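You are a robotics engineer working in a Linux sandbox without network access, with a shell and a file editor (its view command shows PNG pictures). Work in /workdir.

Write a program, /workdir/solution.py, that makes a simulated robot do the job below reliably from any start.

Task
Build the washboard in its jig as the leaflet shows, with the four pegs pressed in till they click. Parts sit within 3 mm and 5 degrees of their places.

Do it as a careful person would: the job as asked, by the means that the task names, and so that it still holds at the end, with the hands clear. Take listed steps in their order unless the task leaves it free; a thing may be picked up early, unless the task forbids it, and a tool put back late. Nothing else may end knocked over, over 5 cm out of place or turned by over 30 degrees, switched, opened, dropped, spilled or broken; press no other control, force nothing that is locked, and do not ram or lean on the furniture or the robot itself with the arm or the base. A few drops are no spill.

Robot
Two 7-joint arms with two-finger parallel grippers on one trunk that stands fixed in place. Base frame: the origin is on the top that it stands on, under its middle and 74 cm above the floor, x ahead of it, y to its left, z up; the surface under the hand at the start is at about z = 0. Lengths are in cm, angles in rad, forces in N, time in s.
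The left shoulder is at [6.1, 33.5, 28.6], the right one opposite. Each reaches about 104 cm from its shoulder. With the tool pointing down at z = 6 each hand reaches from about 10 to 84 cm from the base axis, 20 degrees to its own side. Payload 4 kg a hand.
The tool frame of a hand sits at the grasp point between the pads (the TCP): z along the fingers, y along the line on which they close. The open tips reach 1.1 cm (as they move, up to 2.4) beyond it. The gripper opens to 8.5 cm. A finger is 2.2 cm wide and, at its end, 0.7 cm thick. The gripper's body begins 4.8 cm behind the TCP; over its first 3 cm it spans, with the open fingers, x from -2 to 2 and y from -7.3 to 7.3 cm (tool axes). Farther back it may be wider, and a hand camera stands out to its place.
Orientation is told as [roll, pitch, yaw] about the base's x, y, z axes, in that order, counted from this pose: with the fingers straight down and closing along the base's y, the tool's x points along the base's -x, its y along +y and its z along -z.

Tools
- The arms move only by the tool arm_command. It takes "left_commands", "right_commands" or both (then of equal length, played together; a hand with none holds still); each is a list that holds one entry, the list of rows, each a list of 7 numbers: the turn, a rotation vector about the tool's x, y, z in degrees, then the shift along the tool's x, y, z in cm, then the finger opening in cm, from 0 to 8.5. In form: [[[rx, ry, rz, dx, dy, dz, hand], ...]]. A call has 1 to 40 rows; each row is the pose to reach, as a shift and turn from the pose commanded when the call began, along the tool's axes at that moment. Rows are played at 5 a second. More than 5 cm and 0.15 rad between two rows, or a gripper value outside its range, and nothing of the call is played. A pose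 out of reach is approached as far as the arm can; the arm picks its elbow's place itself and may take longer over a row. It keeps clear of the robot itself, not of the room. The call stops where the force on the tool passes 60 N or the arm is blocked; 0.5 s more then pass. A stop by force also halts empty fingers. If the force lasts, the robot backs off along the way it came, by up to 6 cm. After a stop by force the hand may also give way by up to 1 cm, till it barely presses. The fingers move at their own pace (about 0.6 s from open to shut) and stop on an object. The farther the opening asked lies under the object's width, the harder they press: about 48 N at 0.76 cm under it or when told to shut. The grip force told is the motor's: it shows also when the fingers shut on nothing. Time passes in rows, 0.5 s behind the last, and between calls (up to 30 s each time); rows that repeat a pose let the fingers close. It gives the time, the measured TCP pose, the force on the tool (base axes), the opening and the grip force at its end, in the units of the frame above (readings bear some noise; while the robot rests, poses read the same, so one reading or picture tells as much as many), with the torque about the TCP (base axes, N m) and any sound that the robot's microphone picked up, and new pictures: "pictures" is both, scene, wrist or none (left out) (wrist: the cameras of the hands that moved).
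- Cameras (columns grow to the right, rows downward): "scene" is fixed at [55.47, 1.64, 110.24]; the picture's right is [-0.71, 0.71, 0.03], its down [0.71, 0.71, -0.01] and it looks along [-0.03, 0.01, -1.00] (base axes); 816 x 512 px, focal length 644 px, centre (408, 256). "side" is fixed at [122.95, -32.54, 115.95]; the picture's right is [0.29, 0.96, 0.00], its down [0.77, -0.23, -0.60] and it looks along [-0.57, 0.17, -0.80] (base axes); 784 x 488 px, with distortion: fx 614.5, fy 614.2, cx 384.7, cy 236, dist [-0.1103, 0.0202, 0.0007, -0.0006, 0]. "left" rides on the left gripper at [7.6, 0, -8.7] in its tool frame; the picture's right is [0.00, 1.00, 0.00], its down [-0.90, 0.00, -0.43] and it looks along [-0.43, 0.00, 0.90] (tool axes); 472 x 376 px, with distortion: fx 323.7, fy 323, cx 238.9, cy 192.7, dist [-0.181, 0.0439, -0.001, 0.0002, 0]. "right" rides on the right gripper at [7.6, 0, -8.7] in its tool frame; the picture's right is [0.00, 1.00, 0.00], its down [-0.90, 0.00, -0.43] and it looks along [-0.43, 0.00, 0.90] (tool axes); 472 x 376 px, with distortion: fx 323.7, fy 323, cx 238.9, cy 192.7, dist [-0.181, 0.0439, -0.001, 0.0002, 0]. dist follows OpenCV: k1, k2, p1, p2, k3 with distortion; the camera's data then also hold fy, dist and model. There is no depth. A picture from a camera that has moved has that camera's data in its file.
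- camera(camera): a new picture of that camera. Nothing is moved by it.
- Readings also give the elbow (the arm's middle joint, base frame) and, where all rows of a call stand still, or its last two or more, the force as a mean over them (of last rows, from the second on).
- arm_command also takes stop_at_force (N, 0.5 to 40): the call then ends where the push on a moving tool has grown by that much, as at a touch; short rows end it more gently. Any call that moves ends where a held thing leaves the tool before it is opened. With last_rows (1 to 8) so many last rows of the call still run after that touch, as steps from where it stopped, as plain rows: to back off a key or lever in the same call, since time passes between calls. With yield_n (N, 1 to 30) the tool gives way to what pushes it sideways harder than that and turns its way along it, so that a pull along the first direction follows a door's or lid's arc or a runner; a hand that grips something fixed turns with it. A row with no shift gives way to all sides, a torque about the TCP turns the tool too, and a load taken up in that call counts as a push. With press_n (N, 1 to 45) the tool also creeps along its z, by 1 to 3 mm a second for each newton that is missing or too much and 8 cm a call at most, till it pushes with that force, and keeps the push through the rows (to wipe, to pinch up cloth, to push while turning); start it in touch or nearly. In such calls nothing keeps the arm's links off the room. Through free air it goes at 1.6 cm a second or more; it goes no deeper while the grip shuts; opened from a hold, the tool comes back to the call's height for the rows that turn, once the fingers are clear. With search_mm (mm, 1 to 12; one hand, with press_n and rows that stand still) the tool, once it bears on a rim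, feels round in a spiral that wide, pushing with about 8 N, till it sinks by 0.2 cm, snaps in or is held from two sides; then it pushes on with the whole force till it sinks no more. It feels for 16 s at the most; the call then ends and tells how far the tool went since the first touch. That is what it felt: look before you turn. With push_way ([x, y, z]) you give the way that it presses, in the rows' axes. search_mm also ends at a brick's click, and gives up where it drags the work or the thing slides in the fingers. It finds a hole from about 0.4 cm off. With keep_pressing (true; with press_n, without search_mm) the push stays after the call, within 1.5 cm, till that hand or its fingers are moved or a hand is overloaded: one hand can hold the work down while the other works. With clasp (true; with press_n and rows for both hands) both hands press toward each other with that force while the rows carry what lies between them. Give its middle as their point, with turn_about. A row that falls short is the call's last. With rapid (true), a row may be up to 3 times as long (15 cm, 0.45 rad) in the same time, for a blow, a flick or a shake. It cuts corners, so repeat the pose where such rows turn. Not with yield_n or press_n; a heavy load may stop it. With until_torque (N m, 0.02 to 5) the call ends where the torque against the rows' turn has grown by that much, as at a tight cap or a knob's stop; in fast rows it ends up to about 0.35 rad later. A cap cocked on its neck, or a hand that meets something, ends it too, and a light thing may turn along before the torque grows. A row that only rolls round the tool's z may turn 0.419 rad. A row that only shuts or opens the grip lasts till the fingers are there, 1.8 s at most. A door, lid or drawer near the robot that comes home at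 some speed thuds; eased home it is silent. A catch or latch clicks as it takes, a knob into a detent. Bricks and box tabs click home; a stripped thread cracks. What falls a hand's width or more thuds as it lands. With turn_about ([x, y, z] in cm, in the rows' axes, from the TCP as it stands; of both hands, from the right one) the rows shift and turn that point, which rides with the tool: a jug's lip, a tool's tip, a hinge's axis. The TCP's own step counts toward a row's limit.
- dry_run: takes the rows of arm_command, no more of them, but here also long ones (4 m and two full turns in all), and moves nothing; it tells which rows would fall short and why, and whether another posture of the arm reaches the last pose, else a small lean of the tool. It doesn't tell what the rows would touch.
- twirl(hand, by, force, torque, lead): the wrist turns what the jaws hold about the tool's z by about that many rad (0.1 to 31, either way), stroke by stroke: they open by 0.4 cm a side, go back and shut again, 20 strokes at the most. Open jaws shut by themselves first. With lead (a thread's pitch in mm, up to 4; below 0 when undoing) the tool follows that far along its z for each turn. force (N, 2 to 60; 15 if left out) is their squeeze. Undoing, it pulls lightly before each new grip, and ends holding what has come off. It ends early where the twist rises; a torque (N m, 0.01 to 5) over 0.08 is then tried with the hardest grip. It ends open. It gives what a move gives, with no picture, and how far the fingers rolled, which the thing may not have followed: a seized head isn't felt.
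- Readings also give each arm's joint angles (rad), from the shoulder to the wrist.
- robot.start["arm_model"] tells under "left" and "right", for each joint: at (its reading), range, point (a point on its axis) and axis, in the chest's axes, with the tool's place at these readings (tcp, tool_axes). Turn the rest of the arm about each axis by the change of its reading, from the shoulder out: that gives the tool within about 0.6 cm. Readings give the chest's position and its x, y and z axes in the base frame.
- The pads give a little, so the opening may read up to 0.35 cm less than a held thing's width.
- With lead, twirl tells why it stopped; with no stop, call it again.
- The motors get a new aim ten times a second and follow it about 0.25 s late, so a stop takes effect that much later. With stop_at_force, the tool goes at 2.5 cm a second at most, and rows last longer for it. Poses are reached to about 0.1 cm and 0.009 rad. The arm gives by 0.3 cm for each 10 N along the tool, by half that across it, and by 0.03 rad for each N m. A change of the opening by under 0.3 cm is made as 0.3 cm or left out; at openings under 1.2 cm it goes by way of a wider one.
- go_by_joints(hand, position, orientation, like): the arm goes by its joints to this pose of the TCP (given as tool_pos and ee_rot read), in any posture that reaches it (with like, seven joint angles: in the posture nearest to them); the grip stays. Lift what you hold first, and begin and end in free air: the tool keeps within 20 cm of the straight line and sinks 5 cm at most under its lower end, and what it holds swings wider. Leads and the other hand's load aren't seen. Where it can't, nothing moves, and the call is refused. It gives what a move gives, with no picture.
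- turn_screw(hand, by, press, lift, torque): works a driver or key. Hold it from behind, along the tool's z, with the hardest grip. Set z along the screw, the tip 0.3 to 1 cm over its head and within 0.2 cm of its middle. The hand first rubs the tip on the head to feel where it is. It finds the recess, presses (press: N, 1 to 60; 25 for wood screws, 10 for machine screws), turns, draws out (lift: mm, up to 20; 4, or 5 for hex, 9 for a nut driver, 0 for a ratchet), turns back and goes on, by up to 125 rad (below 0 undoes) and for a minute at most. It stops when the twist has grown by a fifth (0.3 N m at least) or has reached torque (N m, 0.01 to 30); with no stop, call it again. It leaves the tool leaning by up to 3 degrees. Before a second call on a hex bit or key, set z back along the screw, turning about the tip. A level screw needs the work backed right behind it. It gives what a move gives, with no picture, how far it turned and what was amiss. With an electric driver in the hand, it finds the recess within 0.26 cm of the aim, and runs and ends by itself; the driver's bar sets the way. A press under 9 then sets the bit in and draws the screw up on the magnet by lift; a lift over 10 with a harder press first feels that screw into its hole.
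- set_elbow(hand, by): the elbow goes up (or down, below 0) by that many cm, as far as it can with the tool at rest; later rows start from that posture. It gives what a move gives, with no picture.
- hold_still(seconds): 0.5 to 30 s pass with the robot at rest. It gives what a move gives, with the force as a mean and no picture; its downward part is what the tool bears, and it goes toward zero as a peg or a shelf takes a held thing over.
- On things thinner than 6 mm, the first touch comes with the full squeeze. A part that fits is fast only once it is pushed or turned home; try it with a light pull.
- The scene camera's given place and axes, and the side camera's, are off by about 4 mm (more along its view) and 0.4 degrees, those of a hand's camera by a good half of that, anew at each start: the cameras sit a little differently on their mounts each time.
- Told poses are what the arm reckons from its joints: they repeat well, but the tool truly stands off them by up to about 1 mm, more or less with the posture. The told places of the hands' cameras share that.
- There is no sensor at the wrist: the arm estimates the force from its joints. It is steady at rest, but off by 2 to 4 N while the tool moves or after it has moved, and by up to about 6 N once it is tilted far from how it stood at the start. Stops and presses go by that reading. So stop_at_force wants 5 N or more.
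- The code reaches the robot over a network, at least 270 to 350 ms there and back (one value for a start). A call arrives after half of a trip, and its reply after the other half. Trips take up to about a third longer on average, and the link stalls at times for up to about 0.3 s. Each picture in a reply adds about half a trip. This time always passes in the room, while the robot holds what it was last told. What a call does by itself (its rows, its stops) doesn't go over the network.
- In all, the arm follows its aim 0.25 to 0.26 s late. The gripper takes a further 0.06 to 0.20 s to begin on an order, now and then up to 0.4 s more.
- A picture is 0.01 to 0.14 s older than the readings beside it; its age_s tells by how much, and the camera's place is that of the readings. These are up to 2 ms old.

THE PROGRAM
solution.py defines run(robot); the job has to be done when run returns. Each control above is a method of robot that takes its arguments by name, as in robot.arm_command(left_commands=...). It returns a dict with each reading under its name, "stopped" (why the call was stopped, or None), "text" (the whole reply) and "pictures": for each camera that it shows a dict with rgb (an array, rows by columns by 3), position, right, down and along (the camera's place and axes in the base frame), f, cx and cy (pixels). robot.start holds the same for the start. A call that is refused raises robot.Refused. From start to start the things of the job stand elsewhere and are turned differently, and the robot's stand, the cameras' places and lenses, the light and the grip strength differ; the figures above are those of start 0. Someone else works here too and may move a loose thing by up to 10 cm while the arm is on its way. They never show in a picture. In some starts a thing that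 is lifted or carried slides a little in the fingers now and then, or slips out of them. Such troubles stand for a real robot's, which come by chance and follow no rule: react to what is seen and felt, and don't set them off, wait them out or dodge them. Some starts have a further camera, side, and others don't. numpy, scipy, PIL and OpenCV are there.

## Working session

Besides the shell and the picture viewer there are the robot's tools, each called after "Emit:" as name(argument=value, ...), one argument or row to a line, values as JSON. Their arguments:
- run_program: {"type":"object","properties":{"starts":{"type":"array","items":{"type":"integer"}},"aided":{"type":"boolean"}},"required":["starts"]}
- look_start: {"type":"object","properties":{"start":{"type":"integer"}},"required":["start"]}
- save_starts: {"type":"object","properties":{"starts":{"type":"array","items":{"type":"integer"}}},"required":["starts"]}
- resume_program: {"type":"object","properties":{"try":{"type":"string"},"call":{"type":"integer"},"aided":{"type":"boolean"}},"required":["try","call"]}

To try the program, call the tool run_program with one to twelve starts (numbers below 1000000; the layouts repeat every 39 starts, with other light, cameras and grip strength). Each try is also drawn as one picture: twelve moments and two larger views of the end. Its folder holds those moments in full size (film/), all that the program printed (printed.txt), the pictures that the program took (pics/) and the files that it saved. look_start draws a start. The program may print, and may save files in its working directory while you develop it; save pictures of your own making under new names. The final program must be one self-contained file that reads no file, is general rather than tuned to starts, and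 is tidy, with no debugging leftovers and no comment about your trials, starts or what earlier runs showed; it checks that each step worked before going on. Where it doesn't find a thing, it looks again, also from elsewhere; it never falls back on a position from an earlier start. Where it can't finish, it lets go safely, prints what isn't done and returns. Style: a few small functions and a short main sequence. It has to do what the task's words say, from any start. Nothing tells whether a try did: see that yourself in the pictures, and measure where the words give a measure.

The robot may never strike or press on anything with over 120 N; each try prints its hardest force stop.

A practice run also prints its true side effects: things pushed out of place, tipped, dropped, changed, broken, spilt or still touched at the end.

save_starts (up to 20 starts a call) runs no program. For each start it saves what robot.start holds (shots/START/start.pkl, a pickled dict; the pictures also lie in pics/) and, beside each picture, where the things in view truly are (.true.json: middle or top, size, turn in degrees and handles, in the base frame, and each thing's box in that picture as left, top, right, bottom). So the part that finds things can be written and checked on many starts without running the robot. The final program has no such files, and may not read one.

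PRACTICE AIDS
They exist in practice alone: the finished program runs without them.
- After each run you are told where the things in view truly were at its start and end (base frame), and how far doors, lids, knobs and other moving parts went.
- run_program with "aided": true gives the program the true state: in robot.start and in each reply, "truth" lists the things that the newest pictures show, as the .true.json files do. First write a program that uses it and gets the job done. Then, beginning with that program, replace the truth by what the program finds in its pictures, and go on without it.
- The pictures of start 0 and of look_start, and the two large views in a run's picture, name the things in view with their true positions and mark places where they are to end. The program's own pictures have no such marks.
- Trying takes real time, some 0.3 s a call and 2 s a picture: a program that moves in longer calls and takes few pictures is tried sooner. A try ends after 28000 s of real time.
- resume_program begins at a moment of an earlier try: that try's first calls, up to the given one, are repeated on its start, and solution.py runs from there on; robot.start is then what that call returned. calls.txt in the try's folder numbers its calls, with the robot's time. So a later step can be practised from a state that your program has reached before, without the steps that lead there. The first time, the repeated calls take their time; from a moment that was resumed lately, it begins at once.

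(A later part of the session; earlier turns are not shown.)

```bash
cd /workdir && cat src/60_bench.py
```

```text
# ---------------------------------------------------------------- the bench

COUNTS = {"leg": 2, "rail": 4, "peg": 4}           # of all other kinds there is one
TRAYS = {"rail tray": "rail", "panel tray": "ribbed panel", "leg tray": "leg"}   # and what is on its side toward -x
LOOKOUTS = ((42, 36, 40, -1.57, 0), (66, 28, 36, np.pi, 0.45), (62, 10, 36, np.pi, 0.3), (46, 8, 38, 1.4, 0),
            (30, 20, 40, np.pi, 0))                # x, y, z, yaw and tilt of the left tool; the right one mirrors them
AROUND = [turn(z=yaw) for yaw in np.arange(24) * np.pi / 12]
IN_HAND = np.array([0.4, 0.06, 0.4, 0.01, 0.05, 0.01])   # how far a load may have moved, along and about the tool's axes
BORNE_OUT = 0.4                                    # the least support of a measurement


def bears_out(pose, support, before):
    """Whether to believe a measurement; less will do if it shows no change."""
    return support > BORNE_OUT or (support > 0.7 * BORNE_OUT and distance(pose, before) < 0.12)


class Bench:
    """The arms and all that is known of the things on the table."""

    def __init__(self, robot):
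        self.robot = robot
        self.arms = [Arm(robot, "left"), Arm(robot, "right")]
        self.things = []
        self.leads = {}      # by kind: places to look near
        self.refuted = []    # things that turned out not to be there
        self.hints = []      # things as they would be if they had slipped into their seat
        self.tried = []      # tool poses at which a part was to be taken: if it is still there, others are better

    def all(self, kind, built=None):
        return [thing for thing in self.things if thing.kind == kind and built in (None, thing.built)]

    def missing(self, kind):
        return COUNTS.get(kind, 1) - len(self.all(kind))

    def forget(self, thing):
        self.things.remove(thing)
        self.leads[thing.kind] = [thing.pose[:3, 3], *self.leads.get(thing.kind, [])[-1:]]

    def boxes(self, *but):
        """The boxes of all things on the table but these, which may also be given by their kind."""
        but = [*but, *(arm.load for arm in self.arms)]
        return [one for thing in self.things if thing not in but and thing.kind not in but for one in thing.boxes()]

    def solids(self, arm, *but):
        """What the arm has to keep clear of; the other one is at rest by then, unless it holds something."""
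        other, = (one for one in self.arms if one is not arm)
        if not other.load:
            return [TABLE, box(self.lookout(other, 0)[:3, 3] + 20 * UP, (8, 6, 22)), *self.boxes(*but)]
        hand = [box(ball[:3], [0.9 * ball[3]] * 3) for ball in hand_balls(other.gap)[1]]
        return [TABLE, *placed(other.pose, [*hand, *other.load_boxes()]), *self.boxes(*but)]

    def free(self, arm, poses):
        """At which of the poses the arm and its load are well clear of everything."""
        return arm.clearance(poses, max(arm.gap, arm.opening), self.solids(arm), box_points(arm.load_boxes())) > 1.2

    @staticmethod
    def lookout(arm, number, aside=0.0):
        """A pose high over the table; the first is where the arm rests."""
        x, y, z, yaw, tilt = LOOKOUTS[number]
        side = np.sign(arm.shoulder[1])
        return level(x - 4 * aside, side * (y + 6 * aside), z, side * (yaw + 0.4 * aside)) @ DOWN @ turn(y=tilt)

    def wake(self):
        """Raise both arms and bring them to rest in the posture that all later moves start from."""
        for arm in self.arms:
            calibrate(arm, [], [])
            arm.rise_to(38)
        for arm in self.arms:
            arm.go_by_joints(self.lookout(arm, 0))

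    def rest(self, arm):
        if distance(arm.aim, self.lookout(arm, 0)) > 1:
            arm.travel(self.lookout(arm, 0), self.solids(arm))

    def travel(self, arm, pose):
        """Take the arm to the pose clear of everything, with the other arm out of the way."""
        for other in self.arms:
            if other is not arm and not other.load:
                self.rest(other)
        arm.travel(pose, self.solids(arm))

    def views_from(self, arm, poses, opening=OPEN):
        """Pictures from the poses, or from higher up where something is near; some may be out of reach."""
        views, arm.opening = [], 0 if arm.load else opening
        for pose in poses:
            tries = np.array([arm.raised(pose, by) for by in (0, 3, 6, 10)])
            free = self.free(arm, tries)
            if free.any() and arm.way_to(tries[free][0], self.solids(arm)):
                self.travel(arm, tries[free][0])
                views.append(arm.look())
        return views

    def look_over(self, arm, pose, height):
        """Two pictures from above a tool pose, one from each side."""
        across = pose[:3, 1] * [1, 1, 0] / norm(pose[:2, 1])
        sides = [arm.raised(frame(side * across) @ pose, height) for side in (-4, 4)]
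        return self.views_from(arm, sorted(sides, key=lambda side: distance(side, arm.aim)), 6.5)

    def look_closely(self, arms, point, nearest, *but, facing=None):
        """Three pictures of a point, side by side, from where a hand has the best view of it past all things but these.

        facing is the direction from which it is seen best, if that is not from above.
        """
        around, boxes, options = point + np.r_[np.eye(3), -np.eye(2, 3)], self.boxes(*but), []
        for arm in arms:
            arm.opening = 0 if arm.load else OPEN
            for way, tilt, farther in product(AROUND[::2], (0, 0.45 if facing is None else -0.4), (0, 5, 11)):
                middle = arm.looking_at(point, way @ DOWN @ turn(y=tilt), nearest + farther)
                poses = np.array([middle @ shift(y=y) for y in (-5, 0, 5)])
                room = arm.posture(poses)[3].min()
                if room > 0 and self.free(arm, poses).all():
                    hid = np.mean([hidden(eye, around, boxes) for eye in (poses @ arm.camera)[:, :3, 3]])
                    slant = tilt / 3 if facing is None else 2 * facing @ (middle @ arm.camera)[:3, 2]
                    effort = distance(arm.aim, middle) / 200 + angle_between(arm.aim, middle) / 30
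                    options.append((hid + farther / 30 + slant + effort - min(room, 0.4), arm, poses))
        return self.views_from(*min(options, key=lambda option: option[0])[1:]) if options else []

    def measure(self, views, thing, spread=None, pivot=None):
        """Correct the pose of a thing that has hardly moved; True if the pictures bear it out."""
        pose, support = refit(views, thing, thing.spread if spread is None else spread, self.boxes(thing), pivot)
        seen = bears_out(pose, support, thing.pose)
        if seen:
            thing.pose = pose
        return seen

    def measure_load(self, arm, freedom=1.0):
        """Correct how the load sits in the hand, unless it is hidden; False if the picture does not bear it out."""
        view = arm.look(at_load=True)
        arm.load.pose = view.tool @ arm.hold
        shown, whole = (len(sighting(view, arm.load, arm.load.pose, boxes)[1]) for boxes in (self.boxes(), []))
        if shown < whole / 2:
            return True
        pivot = level(*apply(view.tool, (0, 0, 1.8)), heading(view.tool @ turn(z=np.pi / 2)) - np.pi / 2)
        spread = IN_HAND * freedom * [0.2 if arm.load.kind == "peg" else 1, 1, 1, 1, 1, 1]
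        far = {"rail": 5.0, "peg": 0.5}.get(arm.load.kind, 2.0) * spread[2] / IN_HAND[2]
        slides = [(0, 0, -by, 0, 0, 0) for by in np.arange(0.4, far, 0.4)]
        pose, support = refit([view], arm.load, spread, self.boxes(), pivot, slides)
        seen = bears_out(pose, support, arm.load.pose)
        if seen:
            arm.load.pose, arm.hold = pose, inv(view.tool) @ pose
        return seen


# ---------------------------------------------------------------- taking stock


def guesses(bench, views, kind, anyhow):
    """Where things of a kind may be, as confirm() takes them; anyhow, if they may have fallen."""
    def rated(pose, fallen, score, odds):
        thing = Thing(kind, pose, fallen)
        doubts = sum(not apart(thing, other) for other in bench.refuted if other.kind == kind)
        new = all(apart(thing, other) for other in bench.all(kind))
        return score * odds * 0.5 ** doubts * credit(thing, boxes, 1.3) * new, thing, score * new

    boxes = bench.boxes()
    looks = [(LAID_OUT[kind], False, bench.boxes(*TRAYS))] if kind in LAID_OUT else []
    looks += [(look, True, bench.boxes("jig", *TRAYS)) for look in FALLEN.get(kind, []) if anyhow]
    regions = [(place, (12, 12) if kind in TRAYS else (25, 25), 1.0) for place in bench.leads.get(kind, [])]
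    regions += [] if kind in TRAYS else [(*WHOLE_TABLE, 0.6)]
    found = [rated(hint.pose, True, 2.2, 1.0) for hint in bench.hints if hint.kind == kind != "peg"]
    for look, fallen, masks in looks:
        found += surest([rated(pose, fallen, score / look.least, odds) for middle, half, odds in regions
                         for pose, score in scan(views, look, middle, half, masks, 12)], 5 + 3 * bench.missing(kind))
    if kind == "peg" and bench.hints[0].kind == "peg":
        found += [rated(pose, True, score / PEG_ON_TOP.least, 0.8)
                  for pose, score in scan(views, PEG_ON_TOP, bench.all("jig")[0].pose[:3, 3], (18, 18), [], 6)]
    return found


def search(bench, views, kind, anyhow=False):
    """Add the things of a kind that are still missing, as far as the pictures show them, and give them."""
    count = bench.missing(kind)
    found = confirm(views, guesses(bench, views, kind, anyhow), bench.boxes(), count) if count else []
    bench.things += found
    return found


def search_tray(bench, views, kind):
    """Look for a tray under the parts that were laid out on it."""
    parts = [part.pose[:3, 3] for part in bench.all(TRAYS[kind], False) if not part.fallen]
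    if parts:
        bench.leads.setdefault(kind, [np.median(parts, axis=0)])
    for tray in search(bench, views, kind):
        if apply(inv(tray.pose), bench.leads[kind][0])[0] > 0:
            tray.pose = tray.pose @ turn(z=np.pi)
        if kind == "rail tray":
            bench.leads["peg"] = [tray.pose[:3, 3]]
            bench.refuted += [Thing("peg", tray.pose @ shift(-3.2, y, 1.5)) for y in HOLDERS]    # the dark sockets


def still_stands(bench, views, part):
    """False if pictures from afar and from near show that a built part is not in its place."""
    def gone(pictures):
        return 0 < refit(pictures, part, part.spread, bench.boxes(part))[1] < 0.35

    return not (gone(views) and gone(bench.look_closely(bench.arms, part.pose[:3, 3], 34, part)))


def recheck(bench, views):
    """Follow the jig with what is built in it, and forget the parts that are not where they were."""
    for jig in bench.all("jig"):
        before = jig.pose
        if not bench.measure(views, jig):
            bench.forget(jig)
            if not search(bench, views, "jig"):
                bench.things.append(jig)
        for thing in bench.things:
            if thing.built:
                thing.pose = bench.all("jig")[0].pose @ inv(before) @ thing.pose
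    bench.things = [thing for thing in bench.things if thing.built or thing.kind != "peg"]
    for thing in bench.things[:]:
        if thing.built:
            if thing.kind in ("leg", "rail") and not still_stands(bench, views, thing):
                bench.forget(thing)
        elif not bench.measure(views, thing) and thing.kind in FALLEN:
            bench.forget(thing)


def survey(bench):
    """Look the table over, again from other places if need be, till all that is needed has been found."""
    kinds = ["leg", "jig", "head board", "leaflet", "rail", "ribbed panel"]
    kinds += ["peg"] * (len(bench.all("leg", True)) == 2)
    first = not bench.things
    for aside in (0, 1, -0.5):
        seen = {arm: bench.views_from(arm, [bench.lookout(arm, k, aside) for k in range(len(LOOKOUTS))]) for arm in bench.arms}
        views = sum(seen.values(), [])
        recheck(bench, views)
        for kind in kinds:
            for lead in bench.leads.get(kind, [])[:1] if bench.missing(kind) and not first else []:
                views += bench.look_closely(bench.arms, lead * [1, 1, 0] + 5 * aside * UP, 46)
            if first and kind == "ribbed panel":
                bench.leads[kind] = [board.pose[:3, 3] for board in bench.all("head board")]
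            search(bench, views, kind, anyhow=not first or aside != 0)
            if first and kind in ("leg", "rail"):
                for arm in bench.arms:
                    calibrate(arm, seen[arm], [*bench.all("leg"), *bench.all("rail"), *bench.all("jig")])
        for kind in TRAYS:
            search_tray(bench, views, kind)
        if not any(map(bench.missing, kinds)):
            break
```

```bash
cd /workdir && cat src/70_work.py
```

```text
# ---------------------------------------------------------------- planning a move

SPARE = 1.2                                        # how much wider than a part the fingers are beside it
EITHER_WAY = [np.eye(4), turn(z=np.pi)]
FEET = {"leg": 1.0, "rail": RAIL_END, "peg": PEG_HALF, **dict.fromkeys(BOARDS, BOARD_HALF_HEIGHT)}   # below the origin

# How to move a part: the pose that it is taken to have, the tool's pose in its frame, the openings of the fingers
# on it and beside it, and its turn in the seat.
Plan = namedtuple("Plan", "part pose arm grasp openings way")


class Seat:
    """A place for a part.

    supports are the things that bear it, and where() gives its pose on them; it may be let go at
    any of the turns of that pose. It goes in by depth, and meets the supports at spots along its x.
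    """

    def __init__(self, kind, supports, where, turns, depth, spots=(0,)):
        self.kind, self.supports, self.where, self.turns, self.depth = kind, supports, where, turns, depth
        self.spots = spots
        self.feet = np.array([(x, 0, -FEET[kind]) for x in spots])


def grasp_set(width, ways, spare=SPARE):
    """From pairs of a pose of the finger tips and what speaks against it: tool poses, costs and the openings."""
    tips, costs = map(np.array, zip(*ways))
    return tips @ shift(z=-tip_reach(width)), costs + 0.6 * (SPARE - spare), (width, width + spare)


def from_above(z, tilts=(0, -0.25, 0.25), x=0.0, cost=0.0):
    return [(shift(x, z=z) @ way @ DOWN @ turn(y=tilt), cost + abs(tilt)) for way, tilt in product(EITHER_WAY, tilts)]


def aslant(about, slants, spins, depths, sides=(0,), cost=0.0):
    """The finger tips by depths beyond the origin of a frame, with the hand at slants in degrees to its z."""
    return [(about @ spin @ turn(y=slant) @ DOWN @ shift(side, z=depth) @ way,
             cost + 0.3 * min(slant, 0.5) + 0.7 * (max(depths) - depth) + 0.5 * abs(side))
            for slant, spin, depth, side, way in product(np.radians(slants), spins, depths, sides, EITHER_WAY)]


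LYING = (45, 60, 75, 90, 105)
ASIDE = (0, -0.35, 0.35, -0.7, 0.7)
BY_ITS_FACES = grasp_set(0.6, from_above(BOARD_HALF_HEIGHT - 3.4))
BY_ITS_EDGES = [way for z in (0, -2, -4) for way in aslant(shift(z=z), (60, 75, 90, 105), [AROUND[6]], np.linspace(0.5, -0.5, 11), cost=1 - 0.05 * z)]
BY_ITS_SIDES = [way for x, z in product((0, -2, 2, -4, 4), (-0.6, -0.3, 0, 0.3))
                for way in from_above(z, (0, -0.25, 0.25, -0.5, 0.5), x, 0.1 * abs(x) + z + 0.6)]
BY_ITS_BODY = [way for z in (2.5, 0.5, 4.5) for way in aslant(shift(z=z), LYING, AROUND[::6], (0.9, 0.5, 0.1), cost=1.5 + 0.1 * abs(z - 2.5))]
BY_ITS_HEAD = aslant(shift(z=0.45), (0, 30, *LYING, 120, 135), AROUND, (0.75, 0.5, 0.3), ASIDE)
BY_HEAD_AND_TIP = [way for spin, skew in product(AROUND, np.radians([0, -35, 35, -55, 55]))
                   for way in aslant(spin @ turn(np.pi / 2) @ turn(z=skew), [0], [np.eye(4)], (0.75, 0.5, 0.3), ASIDE, 1 + abs(skew))]
GRASPS = {
    "leg": [grasp_set(3.2, BY_ITS_SIDES, spare) for spare in (SPARE, 0.5)],
    "rail": [grasp_set(2.4, from_above(RAIL_END - 5.6)), *(grasp_set(2.4, BY_ITS_BODY, spare) for spare in (SPARE, 0.5))],
    "head board": [BY_ITS_FACES, *(grasp_set(5.9, BY_ITS_EDGES, spare) for spare in (SPARE, 0.5))],
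    "ribbed panel": [BY_ITS_FACES],
    "peg": [grasp_set(width, ways, spare) for width, ways in ((1.9, BY_ITS_HEAD), (2.3, BY_HEAD_AND_TIP)) for spare in (SPARE, 0.35)],
}


def strain(bench, arm, part, poses, openings, rise):
    """For tool poses at a part: below 0 if the arm is easy there and that much higher, infinite if it cannot be there."""
    room, free, higher = np.zeros(len(poses)), np.full(len(poses), 0.2), poses.copy()
    higher[:, 2, 3] += rise
    able = (poses[:, 2, 2] < 0.05) & (np.abs(poses[:, 2, 1]) < 0.45)
    if able.any():
        room[able] = np.minimum(arm.posture(poses[able])[3], arm.posture(higher[able])[3])
    able = room > 0
    for opening in openings:
        if able.any():
            free[able] = np.minimum(free[able], arm.clearance(poses[able], opening, bench.solids(arm, part)))
            able &= free > 0.02
    return np.where(able, -np.minimum(room, 0.5) - free, np.inf)


def awkwardness(bench, arm, part, seat, tools):
    """For the tool at each turn of a seat: a cost for a poor view of it, and for letting go above it."""
    cost = 0.4 * np.sqrt(np.array(seat.turns)[:, 2, 3]) + 0.6 * np.maximum(-tools[:, 2, 0], 0) * bool(seat.supports)
    if seat.kind == "rail" and seat.supports:
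        foot, boxes = apply(seat.where(), [(x, 0, -4.5) for x in (-1.3, 1.3)]), bench.boxes(part)
        cost += [hidden(eye + 2 * UP, foot, boxes).mean() for eye in (tools @ arm.camera)[:, :3, 3]]
    return cost


def plan(bench, parts, seat, arms=None):
    """The best plan to bring one of the parts to the seat; None if there is no way."""
    goals, rises = seat.where() @ np.array(seat.turns), seat.depth + 1 - np.array(seat.turns)[:, 2, 3]
    flips = [np.eye(4)] + [turn(*np.pi * axis) for axis in np.eye(3) if seat.kind in BOARDS and parts[0].fallen]
    best, least = None, np.inf
    for (grasps, costs, openings), part, flip, arm in product(GRASPS[seat.kind], parts, flips, arms or bench.arms):
        if costs.min() - 1.4 >= least:
            continue
        pose = part.pose @ flip
        taking = costs + strain(bench, arm, part, pose @ grasps, openings, 4)
        taking += sum(np.abs((pose @ grasps - tool) * [1, 1, 1, 0.2]).max((1, 2)) < 0.2 for tool in bench.tried)
        for k in np.argsort(taking)[:np.isfinite(taking).sum()]:
            if taking[k] - 0.7 >= least:
                break
            tools = goals @ grasps[k]
            total = taking[k] + strain(bench, arm, part, tools, openings, rises)
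            if total.min() < least:
                total += awkwardness(bench, arm, part, seat, tools)
            j = total.argmin()
            ends = shift(z=4) @ pose @ grasps[k], shift(z=rises[j]) @ tools[j]
            load = placed(inv(grasps[k]), part.shape.boxes)
            if total[j] < least and route(arm, *ends, bench.solids(arm, part), openings[1], load, [0.5]):
                best, least = Plan(part, pose, arm, grasps[k], openings, seat.turns[j]), total[j]
    return best


# ---------------------------------------------------------------- taking a part


def not_there(bench, part):
    bench.refuted.append(Thing(part.kind, part.pose))
    return Stuck(f"the {part.kind} is not where it was", part)


def right_way_up(bench, rail):
    """The pose of a fallen rail that has its z toward the end with the hole."""
    def likely(pose):
        hole = Thing("hole", pose @ shift(z=RAIL_END))
        if abs(pose[2, 2]) > 0.8:
            return pose[2, 2]
        views = bench.look_closely(bench.arms, hole.pose[:3, 3], 17, rail, facing=pose[:3, 2])
        return fit(views, hole, (0.15, 0.15, 0.1, 0.01, 0.01, 0.01), bench.boxes(), reaches=(4, 2, 2))[1] or 0.45

    return max([rail.pose, rail.pose @ turn(y=np.pi)], key=likely)


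def look_at_part(bench, part, seat):
    """Measure a loose part from near, if may be with the hand as it is to take it."""
    rough = None if part.fallen else plan(bench, [part], seat)
    if part.kind == "peg":
        views = bench.look_closely(bench.arms, head_of(part.pose), 17, part)
        pose, support = peg_at(views, head_of(part.pose), bench.boxes(part)) if views else (None, 0)
    elif rough:
        pose, support = best_fit(bench.look_over(rough.arm, rough.pose @ rough.grasp, 9), part, bench.boxes(part))
    else:
        pose, support = best_fit(bench.look_closely(bench.arms, part.pose[:3, 3], 23, part), part, bench.boxes(part))
    if support < (0.55 if part.kind == "peg" else 0.35):
        raise not_there(bench, part)
    part.pose = pose
    if part.kind == "rail" and part.fallen:
        part.pose = right_way_up(bench, part)


def grip(bench, choice):
    """Close the fingers on the part."""
    part, arm, grasp = choice.part, choice.arm, choice.grasp
    part.pose, arm.width = choice.pose, choice.openings[0]
    bench.tried.append(part.pose @ grasp)
    arm.set_opening(choice.openings[1])
    bench.travel(arm, arm.raised(part.pose @ grasp, 3 if part.kind == "peg" else 7))
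    if not bench.measure([arm.look()], part, (0.5, 0.5, 0.003, 0.001, 0.001, 0.03), frame(part.pose[:3, 3])):
        raise Stuck(f"the {part.kind} has moved", part)
    take = part.pose @ grasp
    if not arm.feel(take, 10, step=0.4):
        if distance(arm.pose, take) > 0.6:
            raise Stuck(f"the fingers met something beside the {part.kind}")
        arm.play([shift(z=0.1) @ take])
    arm.set_opening(0)
    if abs(arm.gap - arm.width + 0.1) > 0.3:
        raise Stuck(f"the fingers missed the {part.kind}")
    square = untwist(inv(arm.pose) @ take) * [1, 0, 1, 0, 1, 0]     # the pads centre the part and set it square
    arm.load, arm.hold, part.source = part, twist(square) @ inv(grasp), part.pose


def pick(bench, choice):
    """Take the part and lift it clear of its holder."""
    part, arm = choice.part, choice.arm
    grip(bench, choice)
    bench.measure_load(arm, 1 if part.fallen else (2, 1, 0.05, 1, 0.05, 1))
    low, height = arm.aim, part.pose[2, 3]
    if not (arm.feel(shift(z=4) @ low, 30, step=0.5) and load_seen(bench, arm) and part.pose[2, 3] > height + 2.5):
        arm.feel(low, 8, step=0.3)
        release(arm)
        raise Stuck(f"the {part.kind} did not come up with the hand")


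def load_seen(bench, arm):
    """Measure the load, if need be again from higher up; True if a picture bears it out."""
    for _ in range(2):
        if bench.measure_load(arm):
            return True
        arm.go(arm.raised(arm.aim, 2))
    return bench.measure_load(arm)


def release(arm):
    arm.load = None
    arm.set_opening(arm.width + SPARE)
    arm.go(arm.raised(arm.aim, 6))


def set_down(bench, arm, pose):
    """Set the load down on something flat, at this pose."""
    bench.travel(arm, arm.raised(pose @ inv(arm.hold), 3.5))
    bench.measure_load(arm)
    if arm.feel(shift(z=1) @ pose @ inv(arm.hold), 8, step=0.4):
        arm.feel(shift(z=-0.1) @ pose @ inv(arm.hold), 6)
    arm.load.fallen = True
    release(arm)


RESTS = {"leg": (1, np.eye(4), [np.eye(4)]), "rail": (RAIL_END, np.eye(4), EITHER_WAY),   # height, lie, and turns as good
         "peg": (PEG_HEAD, turn(y=np.pi / 2), AROUND)}


def resting_places(bench, part):
    """Seats for the part on the free part of the leg tray, those with most room around them first."""
    for tray in bench.all("leg tray") if part.kind in RESTS else []:
        height, lie, spins = RESTS[part.kind]
        places = np.array([shift(x, y, TRAY_TOP + height) @ yaw for x, y, yaw in product((0, -6, 6, -12, 12), (0, -3, 3), AROUND[::2])])
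        points = np.array([apply(place @ lie, box_points(part.shape.boxes)) for place in places])
        room = gaps(apply(tray.pose, points), 0, bench.boxes(part, tray), 5) * (np.abs(points) < (19, 7, 99)).all((1, 2))
        turns = [shift(z=drop) @ lie @ spin for drop, spin in product((0, 0.35, 0.7), spins)]
        for place in tray.pose @ places[np.argsort(-room, kind="stable")[:min(24, np.sum(room > 1))]]:
            yield Seat(part.kind, [], place.copy, turns, 1)


def lay_out(bench, part, seat):
    """Set the part down so that a hand can take it to the seat; True if there was a way to."""
    lying = part.pose
    for rest in resting_places(bench, part):
        choice = plan(bench, [part], rest)
        part.pose = rest.where() @ rest.turns[0]
        onward = choice and plan(bench, [part], seat)
        part.pose = lying
        if onward:
            pick(bench, choice)
            set_down(bench, choice.arm, rest.where() @ choice.way)
            return True
    return False


def hand_over(bench, part, seat):
    """Have one hand take a lying board and hold it out upright to the other; gives the other's plan, if there is a way."""
    lying = part.pose
    for (z, x), (giver, taker) in product(product((20, 25, 30), (58, 50)), (bench.arms, bench.arms[::-1])):
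        place = level(x, 0, z, np.pi * (giver.shoulder[1] < 0))
        giving = plan(bench, [part], Seat(part.kind, [], place.copy, [turn(z=yaw) for yaw in (0, -0.4, 0.4)], 1), [giver])
        part.pose = place @ giving.way if giving else lying
        taking = giving and plan(bench, [part], seat, [taker])
        part.pose = lying
        if taking:
            pick(bench, giving)
            bench.travel(giver, place @ giving.way @ inv(giver.hold))
            bench.measure_load(giver)
            grip(bench, taking._replace(pose=part.pose @ inv(place @ giving.way) @ taking.pose))
            giver.load, part.source = None, giving.pose
            giver.set_opening(giver.width + SPARE)
            giver.go(giver.aim @ shift(z=-8))
            return taking
    return None


def ways_out(bench, part):
    """Level shifts that give a lying part more room for a hand, the best first."""
    middle, points, boxes = part.pose[:3, 3], box_points(part.boxes()), bench.boxes(part)
    points[:, 2] = points[:, 2].min() + 0.6
    shifts = np.array([length * way[:3, 0] for length, way in product((2, 4, 6, 9, 12), AROUND)])
    rooms = np.array([gaps(points + share * shifts[:, None], 0, boxes, 3) for share in np.linspace(0, 1, 7)])
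    overhead = gaps((middle + 10 * UP + np.r_[shifts, [0 * UP]])[:, None], 0, boxes, 10)
    inward = norm(middle - bench.all("jig")[0].pose[:3, 3]) - norm(middle + shifts - bench.all("jig")[0].pose[:3, 3], axis=1)
    gains = rooms[-1] - rooms[0] + 0.4 * (overhead[:-1] - overhead[-1]) + 0.03 * inward - 0.1 * norm(shifts, axis=1)
    gains[rooms.min(0) < rooms[0] - 0.2] = 0
    return shifts[np.argsort(-gains)[:np.sum(gains > 0)]]


def drag(bench, part):
    """Slide a lying part clear of what hems it in, with the shut fingers pressed on it; True if there was a way to."""
    if part.kind == "peg" or np.ptp(box_points(part.boxes())[:, 2]) > 7:
        return False
    thickness = {"leg": 1.0, "rail": 1.2}.get(part.kind, 0.3)
    poses = frame(part.pose[:3, 3] + (thickness + tip_reach(0)) * UP) @ np.array(AROUND) @ DOWN
    for by, arm in product(ways_out(bench, part)[:12], sorted(bench.arms, key=lambda arm: norm(arm.shoulder - part.pose[:3, 3]))):
        strains = np.max([strain(bench, arm, part, frame(share * by) @ poses, [0], 4) for share in (0, 0.5, 1)], axis=0)
        if np.isfinite(strains.min()):
            arm.opening, start = 0, poses[strains.argmin()]
            bench.travel(arm, arm.raised(start, 3))
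            if arm.feel(shift(z=-1) @ start, 6):
                raise not_there(bench, part)
            arm.play([arm.aim] * 5 + line(arm.aim, frame(by) @ arm.aim, 0.65), press_n=8)
            part.pose, part.fallen = frame(by) @ part.pose, True
            arm.go(arm.raised(arm.aim, 6))
            return True
    return False


def fetch(bench, seat):
    """Pick up a part for the seat, one that has fallen first; gives the plan for it."""
    parts = sorted(bench.all(seat.kind, False), key=lambda part: not part.fallen)
    if len(parts) > 1 and not parts[0].fallen:
        handiest = plan(bench, parts, seat)
        parts.sort(key=lambda part: not (handiest and part is handiest.part))
    for part in parts:
        for tries in range(4):
            look_at_part(bench, part, seat)
            choice = plan(bench, [part], seat)
            if choice:
                pick(bench, choice)
                return choice
            choice = part.kind in BOARDS and hand_over(bench, part, seat)
            if choice:
                return choice
            if tries == 3 or not (lay_out(bench, part, seat) or drag(bench, part)):
                break
    raise Stuck(f"there is no {seat.kind} that a hand can take to its place")


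# ---------------------------------------------------------------- seating a part


def measure_supports(bench, arm, seat, tool):
    """Measure what bears the seat, with the hand as it is to come there, else from where it can be seen."""
    spots = sorted(apply(seat.where(), seat.feet), key=lambda spot: norm(spot - arm.aim[:3, 3]))
    upright, height = tool[2, 2] < -0.8, seat.depth + (5 if seat.kind == "rail" else 3)
    if upright:
        shifts = [(spot - apply(tool, (4, 0, 0))) * [1, 1, 0] for spot in spots] if len(seat.supports) > 1 else [0 * UP]
        views = [view for by in shifts for view in bench.look_over(arm, frame(by) @ tool, height)]
        if all([bench.measure(views, support) for support in seat.supports]):
            return
    views = [view for spot in spots for view in bench.look_closely([arm], spot + seat.depth * UP, 17, *seat.supports)]
    if not all([bench.measure(views, support) for support in seat.supports]):
        raise Stuck(f"what is to bear the {seat.kind} is not where it was")


def height_in(seat, arm):
    """How far the load is above its place, at the foot where it is highest."""
    return (apply(arm.pose @ arm.hold, seat.feet) - apply(seat.where(), seat.feet))[:, 2].max()


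def lower(bench, arm, seat, height, force, step):
    """Feel straight down till the load is at this height above its place; True if it got there."""
    beyond_it = 0.45 if seat.kind == "peg" else 0.1      # a peg has to be pushed, and the arm gives
    arm.feel(shift(z=height - beyond_it - height_in(seat, arm)) @ arm.aim, force, step)
    bench.measure_load(arm)
    return height_in(seat, arm) < height + 0.3


def ease_home(bench, arm, seat):
    """Push a load that sticks in its seat while it is moved a little to and fro; True if it went home."""
    nudges = [shift(x, y) for x, y in ((0, 0), (0, 0.2), (0, -0.2), (0.2, 0), (-0.2, 0), (0, 0))]
    rows = [seat.where() @ nudge @ inv(seat.where()) @ arm.aim for nudge in nudges for _ in range(4)]
    arm.play(rows, press_n=18, push_way=(-arm.aim[2, :3]).tolist())
    bench.measure_load(arm)
    return height_in(seat, arm) < 0.2


def pecks(seat, ring):
    """Small changes of a seat's pose to try in turn: none, then those on a ring."""
    pitch = ring * 0.1
    shifts = [shift(pitch * np.cos(angle), pitch * np.sin(angle)) for angle in np.linspace(0, 2 * np.pi, 4 * ring + 3)[1:]]
    turns = [turn(z=side * 2 * pitch / np.ptp(seat.spots)) for side in (-1, 1) if len(seat.spots) > 1]
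    return [np.eye(4), *turns, *shifts] if ring else [np.eye(4)] * 2


def insert(bench, arm, seat, way):
    """Lower the load into its seat; if it catches, lift it and try again, later on a little to one side."""
    def tool(height, peck=np.eye(4)):
        return shift(z=height - end) @ seat.where() @ peck @ way @ inv(arm.hold)

    def goes_in():
        if not lower(bench, arm, seat, entry, 14 if seat.kind == "peg" else 8, 0.1):
            return False
        return not entry or lower(bench, arm, seat, end, 18, 0.3) or (not end and ease_home(bench, arm, seat))

    entry, end = max(0, seat.depth - (2.5 if seat.kind in BOARDS else 0.5)), way[2, 3]
    for ring in (0, 1, 2):
        if seat.supports:
            measure_supports(bench, arm, seat, tool(0))
        bench.measure_load(arm)
        bench.travel(arm, arm.raised(tool(seat.depth), 2.5))
        if not load_seen(bench, arm):
            raise Stuck(f"the {seat.kind} has turned in the hand")
        for peck in pecks(seat, ring):
            arm.settle(tool(seat.depth + 0.25, peck), apply(arm.hold, seat.feet))
            if goes_in():
                return
            arm.go(shift(z=seat.depth + 0.8 - height_in(seat, arm)) @ arm.aim, step=1)
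    raise Stuck(f"the {seat.kind} does not go into its place")


def sits(bench, arms, part, seat, views=()):
    """Look whether the part sits in the seat, and if so count it as built."""
    before, spread = part.pose, (0.05 if part.kind in BOARDS else 0.3, 0.3, 0.3, 0.01, 0.015, 0.05)
    part.pose = seat.where()
    top = part.pose[:3, 3] + FEET[part.kind] * UP
    seen = bench.measure(views, part, spread) or bench.measure(bench.look_closely(arms, top, 20, part), part, spread)
    off = inv(seat.where()) @ part.pose
    part.built = seen and norm(apply(off, seat.feet) - seat.feet, axis=1).max() < 0.33 and abs(heading(off)) < 0.09
    part.pose = seat.where() @ level(*off[:2, 3], 0, heading(off)) if part.built else part.pose if seen else before
    return part.built


def bring(bench, seat):
    """Bring a loose part into the seat; gives the arm that holds it there."""
    bench.hints = [Thing(seat.kind, shift(z=share * seat.depth) @ seat.where()) for share in (0, 0.5, 1)]
    choice = fetch(bench, seat)
    insert(bench, choice.arm, seat, choice.way)
    return choice.arm


def built_in(bench, seat):
    return next((part for part in bench.all(seat.kind, True) if distance(part.pose, seat.where()) < 2), None)


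def put_in(bench, seat):
    """Fill the seat, unless a part has slipped into it, and see that the part sits; gives the part."""
    for part in bench.all(seat.kind, False):
        if distance(part.pose, seat.where()) < 1 and sits(bench, bench.arms, part, seat):
            return part
    arm = bring(bench, seat)
    part = arm.load
    release(arm)
    part.pose, part.fallen = seat.where(), True
    if not sits(bench, [arm], part, seat, bench.look_over(arm, arm.aim, 3)):
        raise Stuck(f"the {part.kind} does not sit in its place", part)
    return part
```

```bash
cd /workdir && cat src/80_pegs.py src/90_main.py; cat dev/log.py; cat resume.sh; cat lg.sh
```

```text
# ---------------------------------------------------------------- pegs


def start_peg(bench, seat):
    """Put a peg so far into the hole that it stays there; gives the peg."""
    arm = bring(bench, seat)
    peg, arm.load.built = arm.load, True
    release(arm)
    return peg


def above_peg(bench, peg):
    """The arm that is easiest with its shut fingers just over the peg, and its pose there."""
    poses = frame(peg.pose[:3, 3] + (PEG_HALF + tip_reach(0) + 0.8) * UP) @ np.array(AROUND) @ DOWN
    costs = {(arm, k): distance(arm.aim, pose) / 100 + angle_between(arm.aim, pose) / 10 - min(room, 0.5)
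             for arm in bench.arms for k, (pose, room) in enumerate(zip(poses, arm.posture(poses)[3]))}
    arm, k = min(costs, key=costs.get)
    return arm, poses[k]


def press(bench, peg, hole):
    """Press the peg with the shut fingers, harder and harder, till it clicks."""
    arm, above = above_peg(bench, peg)
    home = hole.pose[2, 3] + PEG_HALF + tip_reach(0) - 0.04
    arm.opening = 0
    bench.travel(arm, arm.raised(above, 2))
    arm.settle(above, np.array([tip_reach(0) * UP]))
    if arm.feel(shift(z=home - 0.7 - above[2, 3]) @ arm.aim, 6):
        raise Stuck("there is no peg in the hole", peg)
    for force in (20, 32, 45):
        arm.play([arm.aim] * 10, press_n=force)
        clicked = "snap" in str(arm.reply.get("heard"))
        if clicked:
            break
    peg.pressed = abs(arm.pose[2, 3] - home) < (0.4 if clicked else 0.15)
    peg.pose = hole.pose @ shift(z=0.1)
    arm.go(shift(z=2) @ above)
    if not peg.pressed:
        raise Stuck("the peg does not go home", peg)


# ---------------------------------------------------------------- the job

ATTEMPTS = 6                                       # at one step of the leaflet


def in_jig(jig):
    return Seat("leg", [jig], lambda: jig.pose @ shift(z=JIG_TOP + 1), [np.eye(4)], 1.2, (-15, 15))


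def in_mortise(leg, x):
    return Seat("rail", [leg], lambda: leg.pose @ shift(x, z=1 + RAIL_BODY), EITHER_WAY, RAIL_END - RAIL_BODY)


def lined_up(things, spots, z):
    """The level pose, z higher than the things, whose x axis best has them at these spots."""
    places = np.array([thing.pose[:3, 3] for thing in things])
    along = (spots - np.mean(spots)) @ places
    return level(*places.mean(0) + z * UP, np.arctan2(along[1], along[0])) @ shift(-np.mean(spots))


def in_grooves(kind, rails):
    spots = np.array([-0.5, 0.5]) * distance(rails[0].pose, rails[1].pose)
    height = BOARD_HALF_HEIGHT - RAIL_BODY
    return Seat(kind, rails, lambda: lined_up(rails, spots, height), EITHER_WAY, RAIL_BODY + RAIL_END, spots)


def on_tenons(holes):
    """The leg sticks just short of the rails' shoulders while it is held, and settles once it is let go."""
    depth = RAIL_END - RAIL_BODY
    return Seat("leg", holes, lambda: lined_up(holes, MORTISES, 1 - depth), [shift(z=0.4)], depth, MORTISES)


def in_hole(hole, depth=0.5):
    """A peg that is only started."""
    return Seat("peg", [hole], lambda: hole.pose @ shift(z=PEG_HALF - depth), AROUND, depth)


def build(bench):
    """Do those steps of the leaflet that are still to do."""
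    def fill(seat, step=put_in):
        return built_in(bench, seat) or step(bench, seat)

    if bench.missing("jig"):
        raise Stuck("the jig is not to be found")
    leg = fill(in_jig(*bench.all("jig")))
    rails = [fill(in_mortise(leg, x)) for x in MORTISES]
    fill(in_grooves("head board", rails[:2]))
    fill(in_grooves("ribbed panel", rails[2:]))
    holes = [Thing("hole", rail.pose @ shift(z=RAIL_END)) for rail in rails]
    fill(on_tenons(holes))
    if not bench.all("peg"):
        survey(bench)
    for hole in holes:
        peg = fill(in_hole(hole), start_peg)
        if not peg.pressed:
            press(bench, peg, hole)


def attempt(step, bench, *more):
    """Run a step; if it does not work out, say why and give False."""
    try:
        step(bench, *more)
        return True
    except (Stuck, bench.robot.Refused) as trouble:
        print(trouble)
        if isinstance(trouble, Stuck) and trouble.astray:
            bench.forget(trouble.astray)
        return False


def put_back(bench, arm):
    """Put the load back where it was taken."""
    part = arm.load
    if part.fallen or part.kind == "leg":
        set_down(bench, arm, part.source)
    else:
        insert(bench, arm, Seat(part.kind, [], lambda: part.source, [], 2.4), np.eye(4))
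        release(arm)


def let_go(bench, arm):
    """Lower the load till something bears it, and let it go."""
    part = arm.load
    arm.feel(shift(z=-box_points(part.boxes())[:, 2].min()) @ arm.aim, 6, step=0.3)
    part.fallen = True
    release(arm)


def withdraw(bench, arm):
    """Raise the empty hand and bring it to rest."""
    if arm.opening == 0:
        arm.set_opening(min(arm.gap + SPARE, OPEN))
    arm.rise_to(32)
    if arm.way_to(bench.lookout(arm, 0), bench.solids(arm)):
        bench.rest(arm)
    else:
        arm.rise_to(44)
        arm.go_by_joints(bench.lookout(arm, 0))


def back_off(bench):
    """Put back what a hand holds, and bring both arms to rest."""
    for arm in bench.arms:
        for step in (put_back, let_go):
            if arm.load:
                attempt(step, bench, arm)
    for arm in bench.arms:
        if distance(arm.aim, bench.lookout(arm, 0)) > 1:
            attempt(withdraw, bench, arm)


def still_to_do(bench):
    done = [thing.kind for thing in bench.things if thing.built and (thing.kind != "peg" or thing.pressed)]
    left = {kind: COUNTS.get(kind, 1) - done.count(kind) for kind in ("leg", "rail", *BOARDS, "peg")}
    return ", ".join(f"{count} x {kind}" for kind, count in left.items() if count)


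def finish(bench):
    """Build, and after each trouble look the table over and go on, as long as that leads somewhere."""
    failures = Counter()
    while failures[still_to_do(bench)] < ATTEMPTS:
        back_off(bench)
        if attempt(survey, bench) and attempt(build, bench):
            break
        failures[still_to_do(bench)] += 1
    back_off(bench)
    print(f"not in place: {still_to_do(bench)}" if still_to_do(bench) else "the washboard is built")


def run(robot):
    bench = Bench(robot)
    attempt(Bench.wake, bench)
    finish(bench)

# ======== DEV HOOKS
import pickle as _pk, os as _os
_print=print;_LOG=open('log.txt','w')
def print(*a,**k):
    _print(*a,file=_LOG,flush=True)
    if not str(a[0]).startswith((' ','==','##')): _print(*a)
np.set_printoptions(precision=2,suppress=True,linewidth=200)
_N=[0]; _B=[None]
def _s(T):
    u=untwist(T); return '[%.2f %.2f %.2f | %.1f %.1f %.1f]'%(*u[:3],*np.degrees(u[3:]))
def _t(T):
    l,y=lean_and_yaw(T); return '[%.2f %.2f %.2f | lean %.1f %.1f yaw %.1f]'%(*T[:3,3],*np.degrees(l[:2]),np.degrees(y))
_play=Arm.play
def _logplay(self,poses,**o):
    try: ok=_play(self,poses,**o)
    except Stuck as e: ok=e
    r=self.reply;h=self.hand
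    ex=[l for l in r['text'].split('\n') if not l.startswith(('left_','right_','time','chest','left joints allow','right joints allow','stops so'))]
    e=untwist(inv(poses[-1])@self.pose)
    print('  t%.0f %s n%d %s err[%.2f %.2f %.2f|%.1f %.1f %.1f] F%s T%s gap %.2f/%.0f q3=%.1f q7=%.1f'%(r['time'],h[0],len(poses),_t(self.pose),*e[:3],*np.degrees(e[3:]),r[h+'_contact_force'],r[h+'_ft_torque'],self.gap,r[h+'_grasp_force'],r[h+'_joint angles'][2],r[h+'_joint angles'][6]),o or '',' | '.join(ex)[:400])
    if isinstance(ok,Stuck): raise ok
    return ok
Arm.play=_logplay
_look=Arm.look
def _loglook(self,*a,**k):
    v=_look(self,*a,**k);_N[0]+=1;v.n=_N[0];v.saved=1
    _pk.dump(dict(pic=v.pic,mount=inv(v.told)@v.pose,tool=v.tool,fingers=v.fingers,hand=self.hand),open('view%03d.pkl'%v.n,'wb'))
    return v
Arm.look=_loglook
_vinit=View.__init__
def _loginit(self,picture,*a,**k):
    _vinit(self,picture,*a,**k);self.pic=picture
View.__init__=_loginit
_F=[0]
_FITS=[];_QUIET=[0];_INH=[0]
_ml=Bench.measure_load
def _logml(self,*a,**k):
    _INH[0]=1
    try: return _ml(self,*a,**k)
    finally: _INH[0]=0
Bench.measure_load=_logml

class _Counted:
    def __init__(s,robot,n=0): s._r=robot;s.n=n;s.start=robot.start;s.Refused=robot.Refused
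    def __getattr__(s,k):
        f=getattr(s._r,k)
        def g(*a,**kw):
            s.n+=1;r=f(*a,**kw)
            if k in('set_elbow','go_by_joints'): h=kw['hand'];print('  t%.0f'%r['time'],k,h,'q3=%.2f'%r[h+'_joint angles'][2],r[h+'_tool_pos'],r[h+'_elbow'],r['stopped'],' | '.join(l for l in r['text'].split('\n') if not l.startswith(('left_','right_','time','chest')))[:200])
            return r
        return g
def checkpoint(bench):
    r=bench.robot
    def strip(o): return {k:v for k,v in vars(o).items() if k not in('robot','arms','shape')}
    things=[(t.kind,strip(t)) for t in bench.things]
    st=dict(things=things,arms=[{**strip(a),'reply':{k:v for k,v in a.reply.items() if k not in('pictures','truth')},'load':bench.things.index(a.load) if a.load else None} for a in bench.arms],n=r.n,bench=dict(tried=bench.tried,leads=bench.leads,refuted=[(t.kind,t.pose) for t in bench.refuted],hints=[(t.kind,t.pose) for t in bench.hints]))
    _pk.dump(st,open('ck%03d.pkl'%r.n,'wb'));print('== checkpoint',r.n,[t.kind for t in bench.things if t.built][-1:])
def restore(robot,st):
    b=Bench.__new__(Bench);b.robot=_Counted(robot,st['n']);b.things=[];b.arms=[];b.leads={};b.refuted=[];b.hints=[];b.tried=[];vars(b).update(st.get('bench',{}))
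    for k in('refuted','hints'): setattr(b,k,[Thing(*x) for x in getattr(b,k)])
    for k,d in st['things']:
        t=Thing(k,d['pose']);vars(t).update(d);b.things.append(t)
    for d in st['arms']:
        a=Arm.__new__(Arm);a.width=0;vars(a).update(d);a.robot=b.robot;a.load=None if d['load'] is None else b.things[d['load']];b.arms.append(a)
    return b

_Bi=Bench.__init__
def _binit(self,robot): _Bi(self,_Counted(robot))
Bench.__init__=_binit
def _ck(name):
    f=globals()[name]
    def g(bench,*a,**k):
        checkpoint(bench);print('####',name,*[x.kind for x in a if hasattr(x,'kind')][:1]);return f(bench,*a,**k)
    globals()[name]=g
for _n in ('put_in','start_peg','press','survey'): _ck(_n)
def _quiet(name):
    f=globals()[name]
    def g(*a,**k):
        _QUIET[0]+=1
        try: return f(*a,**k)
        finally: _QUIET[0]-=1
    globals()[name]=g
_fit=fit
def fit(views,thing,*a,**k):
    r=_fit(views,thing,*a,**k)
    if not _QUIET[0]: _note(views,thing,*r,a[1],None,a[0],'PLAIN')
    return r
_quiet('confirm');_quiet('refit');_quiet('best_fit');_quiet('peg_at')
def _note(views,thing,pose,sup,boxes,pivot,spread,tag=''):
    if _QUIET[0]: return
    pv=thing.pose if pivot is None else pivot;_F[0]+=1
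    print('    fit#%d %s%s %s views %s sup %.2f -> %s delta %s'%(_F[0],thing.kind,' INHAND' if _INH[0] else '',tag,[getattr(v,'n',0) for v in views],sup,_s(pose),_s(inv(pv)@pose@inv(thing.pose)@pv)))
    _FITS.append(dict(views=[getattr(v,'n',0) for v in views],kind=thing.kind,prior=thing.pose,pose=pose,sup=sup,spread=spread,boxes=list(boxes),pivot=pivot,fallen=thing.fallen))
    with open('fits.pkl','ab') as f: _pk.dump(_FITS[-1],f)
_refit=refit;_best=best_fit;_peg_at=peg_at;_confirm=confirm
def refit(views,thing,spread,boxes,pivot=None,starts=()):
    r=_refit(views,thing,spread,boxes,pivot,starts);_note(views,thing,*r,boxes,pivot,spread);return r
def best_fit(views,thing,boxes):
    r=_best(views,thing,boxes);_note(views,thing,*r,boxes,None,None,'BEST');return r
def peg_at(views,head,boxes):
    r=_peg_at(views,head,boxes);_note(views,Thing('peg',frame(head)),*r,boxes,None,None,'AT %s axis %s'%(head,r[0][:3,2]));return r
def confirm(views,guesses,known,count):
    r=_confirm(views,guesses,known,count)
    for t in r: print('  FOUND',t.kind,'fallen'*t.fallen,_s(t.pose),'axis',t.pose[:3,2],'score/odds',[(round(float(s),2),round(float(o),2)) for o,g,s in guesses if g is t])
    if len(r)<count and guesses: print('  NOTFOUND',guesses[0][1].kind,count-len(r),'views',[getattr(v,'n',0) for v in views])
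    return r
_survey=survey
def survey(bench):
    _survey(bench)
    for a in bench.arms: print('  mount',untwist(a.mount)*[1,1,1,1e3,1e3,1e3])
_settle=Arm.settle
def _logsettle(self,pose,tips):
    _settle(self,pose,tips);print('    settled miss',(apply(self.pose,tips)-apply(pose,tips))[[0,-1]].ravel(),'feet',apply(self.pose,tips)[[0,-1]].ravel())
Arm.settle=_logsettle
def _hs(seat,arm): return (apply(arm.pose@arm.hold,seat.feet)-apply(seat.where(),seat.feet))[:,2]
_lower=lower;_ease=ease_home
def lower(bench,arm,seat,height,*a):
    r=_lower(bench,arm,seat,height,*a);print('    LOWER',seat.kind,'to %.2f'%height,r,'heights',_hs(seat,arm));return r
def ease_home(bench,arm,seat):
    r=_ease(bench,arm,seat);print('    EASE',seat.kind,r,'heights',_hs(seat,arm));return r
_pick=pick
def pick(bench,c):
    print('    PICK',c.part.kind,c.arm.hand,'slant %.0f w%.1f'%(np.degrees(np.arccos(np.clip(-c.grasp[2,2],-1,1))),c.openings[1]),_s(c.pose),_t(c.pose@c.grasp));return _pick(bench,c)
_set_down=set_down
def set_down(bench,arm,pose):
    print('    SETDOWN',arm.load.kind,_s(pose));return _set_down(bench,arm,pose)
_drag=drag
def drag(bench,part):
    p=part.pose;checkpoint(bench);r=_drag(bench,part);print('    DRAG',part.kind,r,_s(p),'by',(part.pose-p)[:3,3]);return r
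_rwu=right_way_up
def right_way_up(bench,rail):
    r=_rwu(bench,rail);print('    WAYUP axis',r[:3,2]);return r
import traceback as _tb
_run=run
def run(robot):
    try: _run(robot)
    except Exception as e:
        print('  '+_tb.format_exc());print('CRASH',repr(e)[:150])
#!/bin/bash
# ./resume.sh "RUN_startS:CALL ..." [extra dev files]: builds solution.py that restores the checkpoint whose time matches, and calls RESUME(bench)
cd /workdir; L="$1"; shift
python3 - $L <<'PY'
import sys,base64,zlib
bs=[base64.b64encode(zlib.compress(open('/workdir/runs/%s/ck%03d.pkl'%(a.split(':')[0],int(a.split(':')[1])),'rb').read())).decode() for a in sys.argv[1:]]
open('/workdir/dev/_resume.py','w').write(f'''
def RESUME(bench): finish(bench)
def run(robot):
    import base64,zlib
    sts=[_pk.loads(zlib.decompress(base64.b64decode(b))) for b in {bs!r}]
    def off(st): return sum(norm(np.subtract(robot.start[a['hand']+'_tool_pos'],a['reply'][a['hand']+'_tool_pos'])) for a in st['arms'] if a['hand']+'_tool_pos' in robot.start)+0.001*abs(robot.start.get('time',0)-max(a['reply']['time'] for a in st['arms']))
    bench=restore(robot,min(sts,key=off))
    try: RESUME(bench)
    except Stuck as e: print('STUCK',e)
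    except Exception as e:
        print('  '+_tb.format_exc());print('CRASH',repr(e)[:150])
''')
PY
./build.sh dev/log.py dev/_resume.py "$@"
#!/bin/bash
# lg.sh RUN_startS 'sedrange' [width]: log without set_elbow lines and plain free moves (MOVES=1 keeps them)
sed -n "$2" /workdir/runs/$1/log.txt | grep -v set_elbow | if [ -n "$MOVES" ]; then cat; else grep -vE "^  t[0-9]+ [lr] .*q7=[-0-9.]* *$"; fi | sed 's/err\[[^]]*\]//; s/q3=.*q7=[-0-9.]*//; s/stopped in row \([0-9]*\) ([a-z]* hand): the force on the tool changed.*/TOUCH \1/; s/views \[[^]]*\]//; s/ T\[[^]]*\]//; s/.stop_at_force.: /sf/; s/, .push_way.*}//; s/  */ /g' | cut -c1-${3:-170}
```

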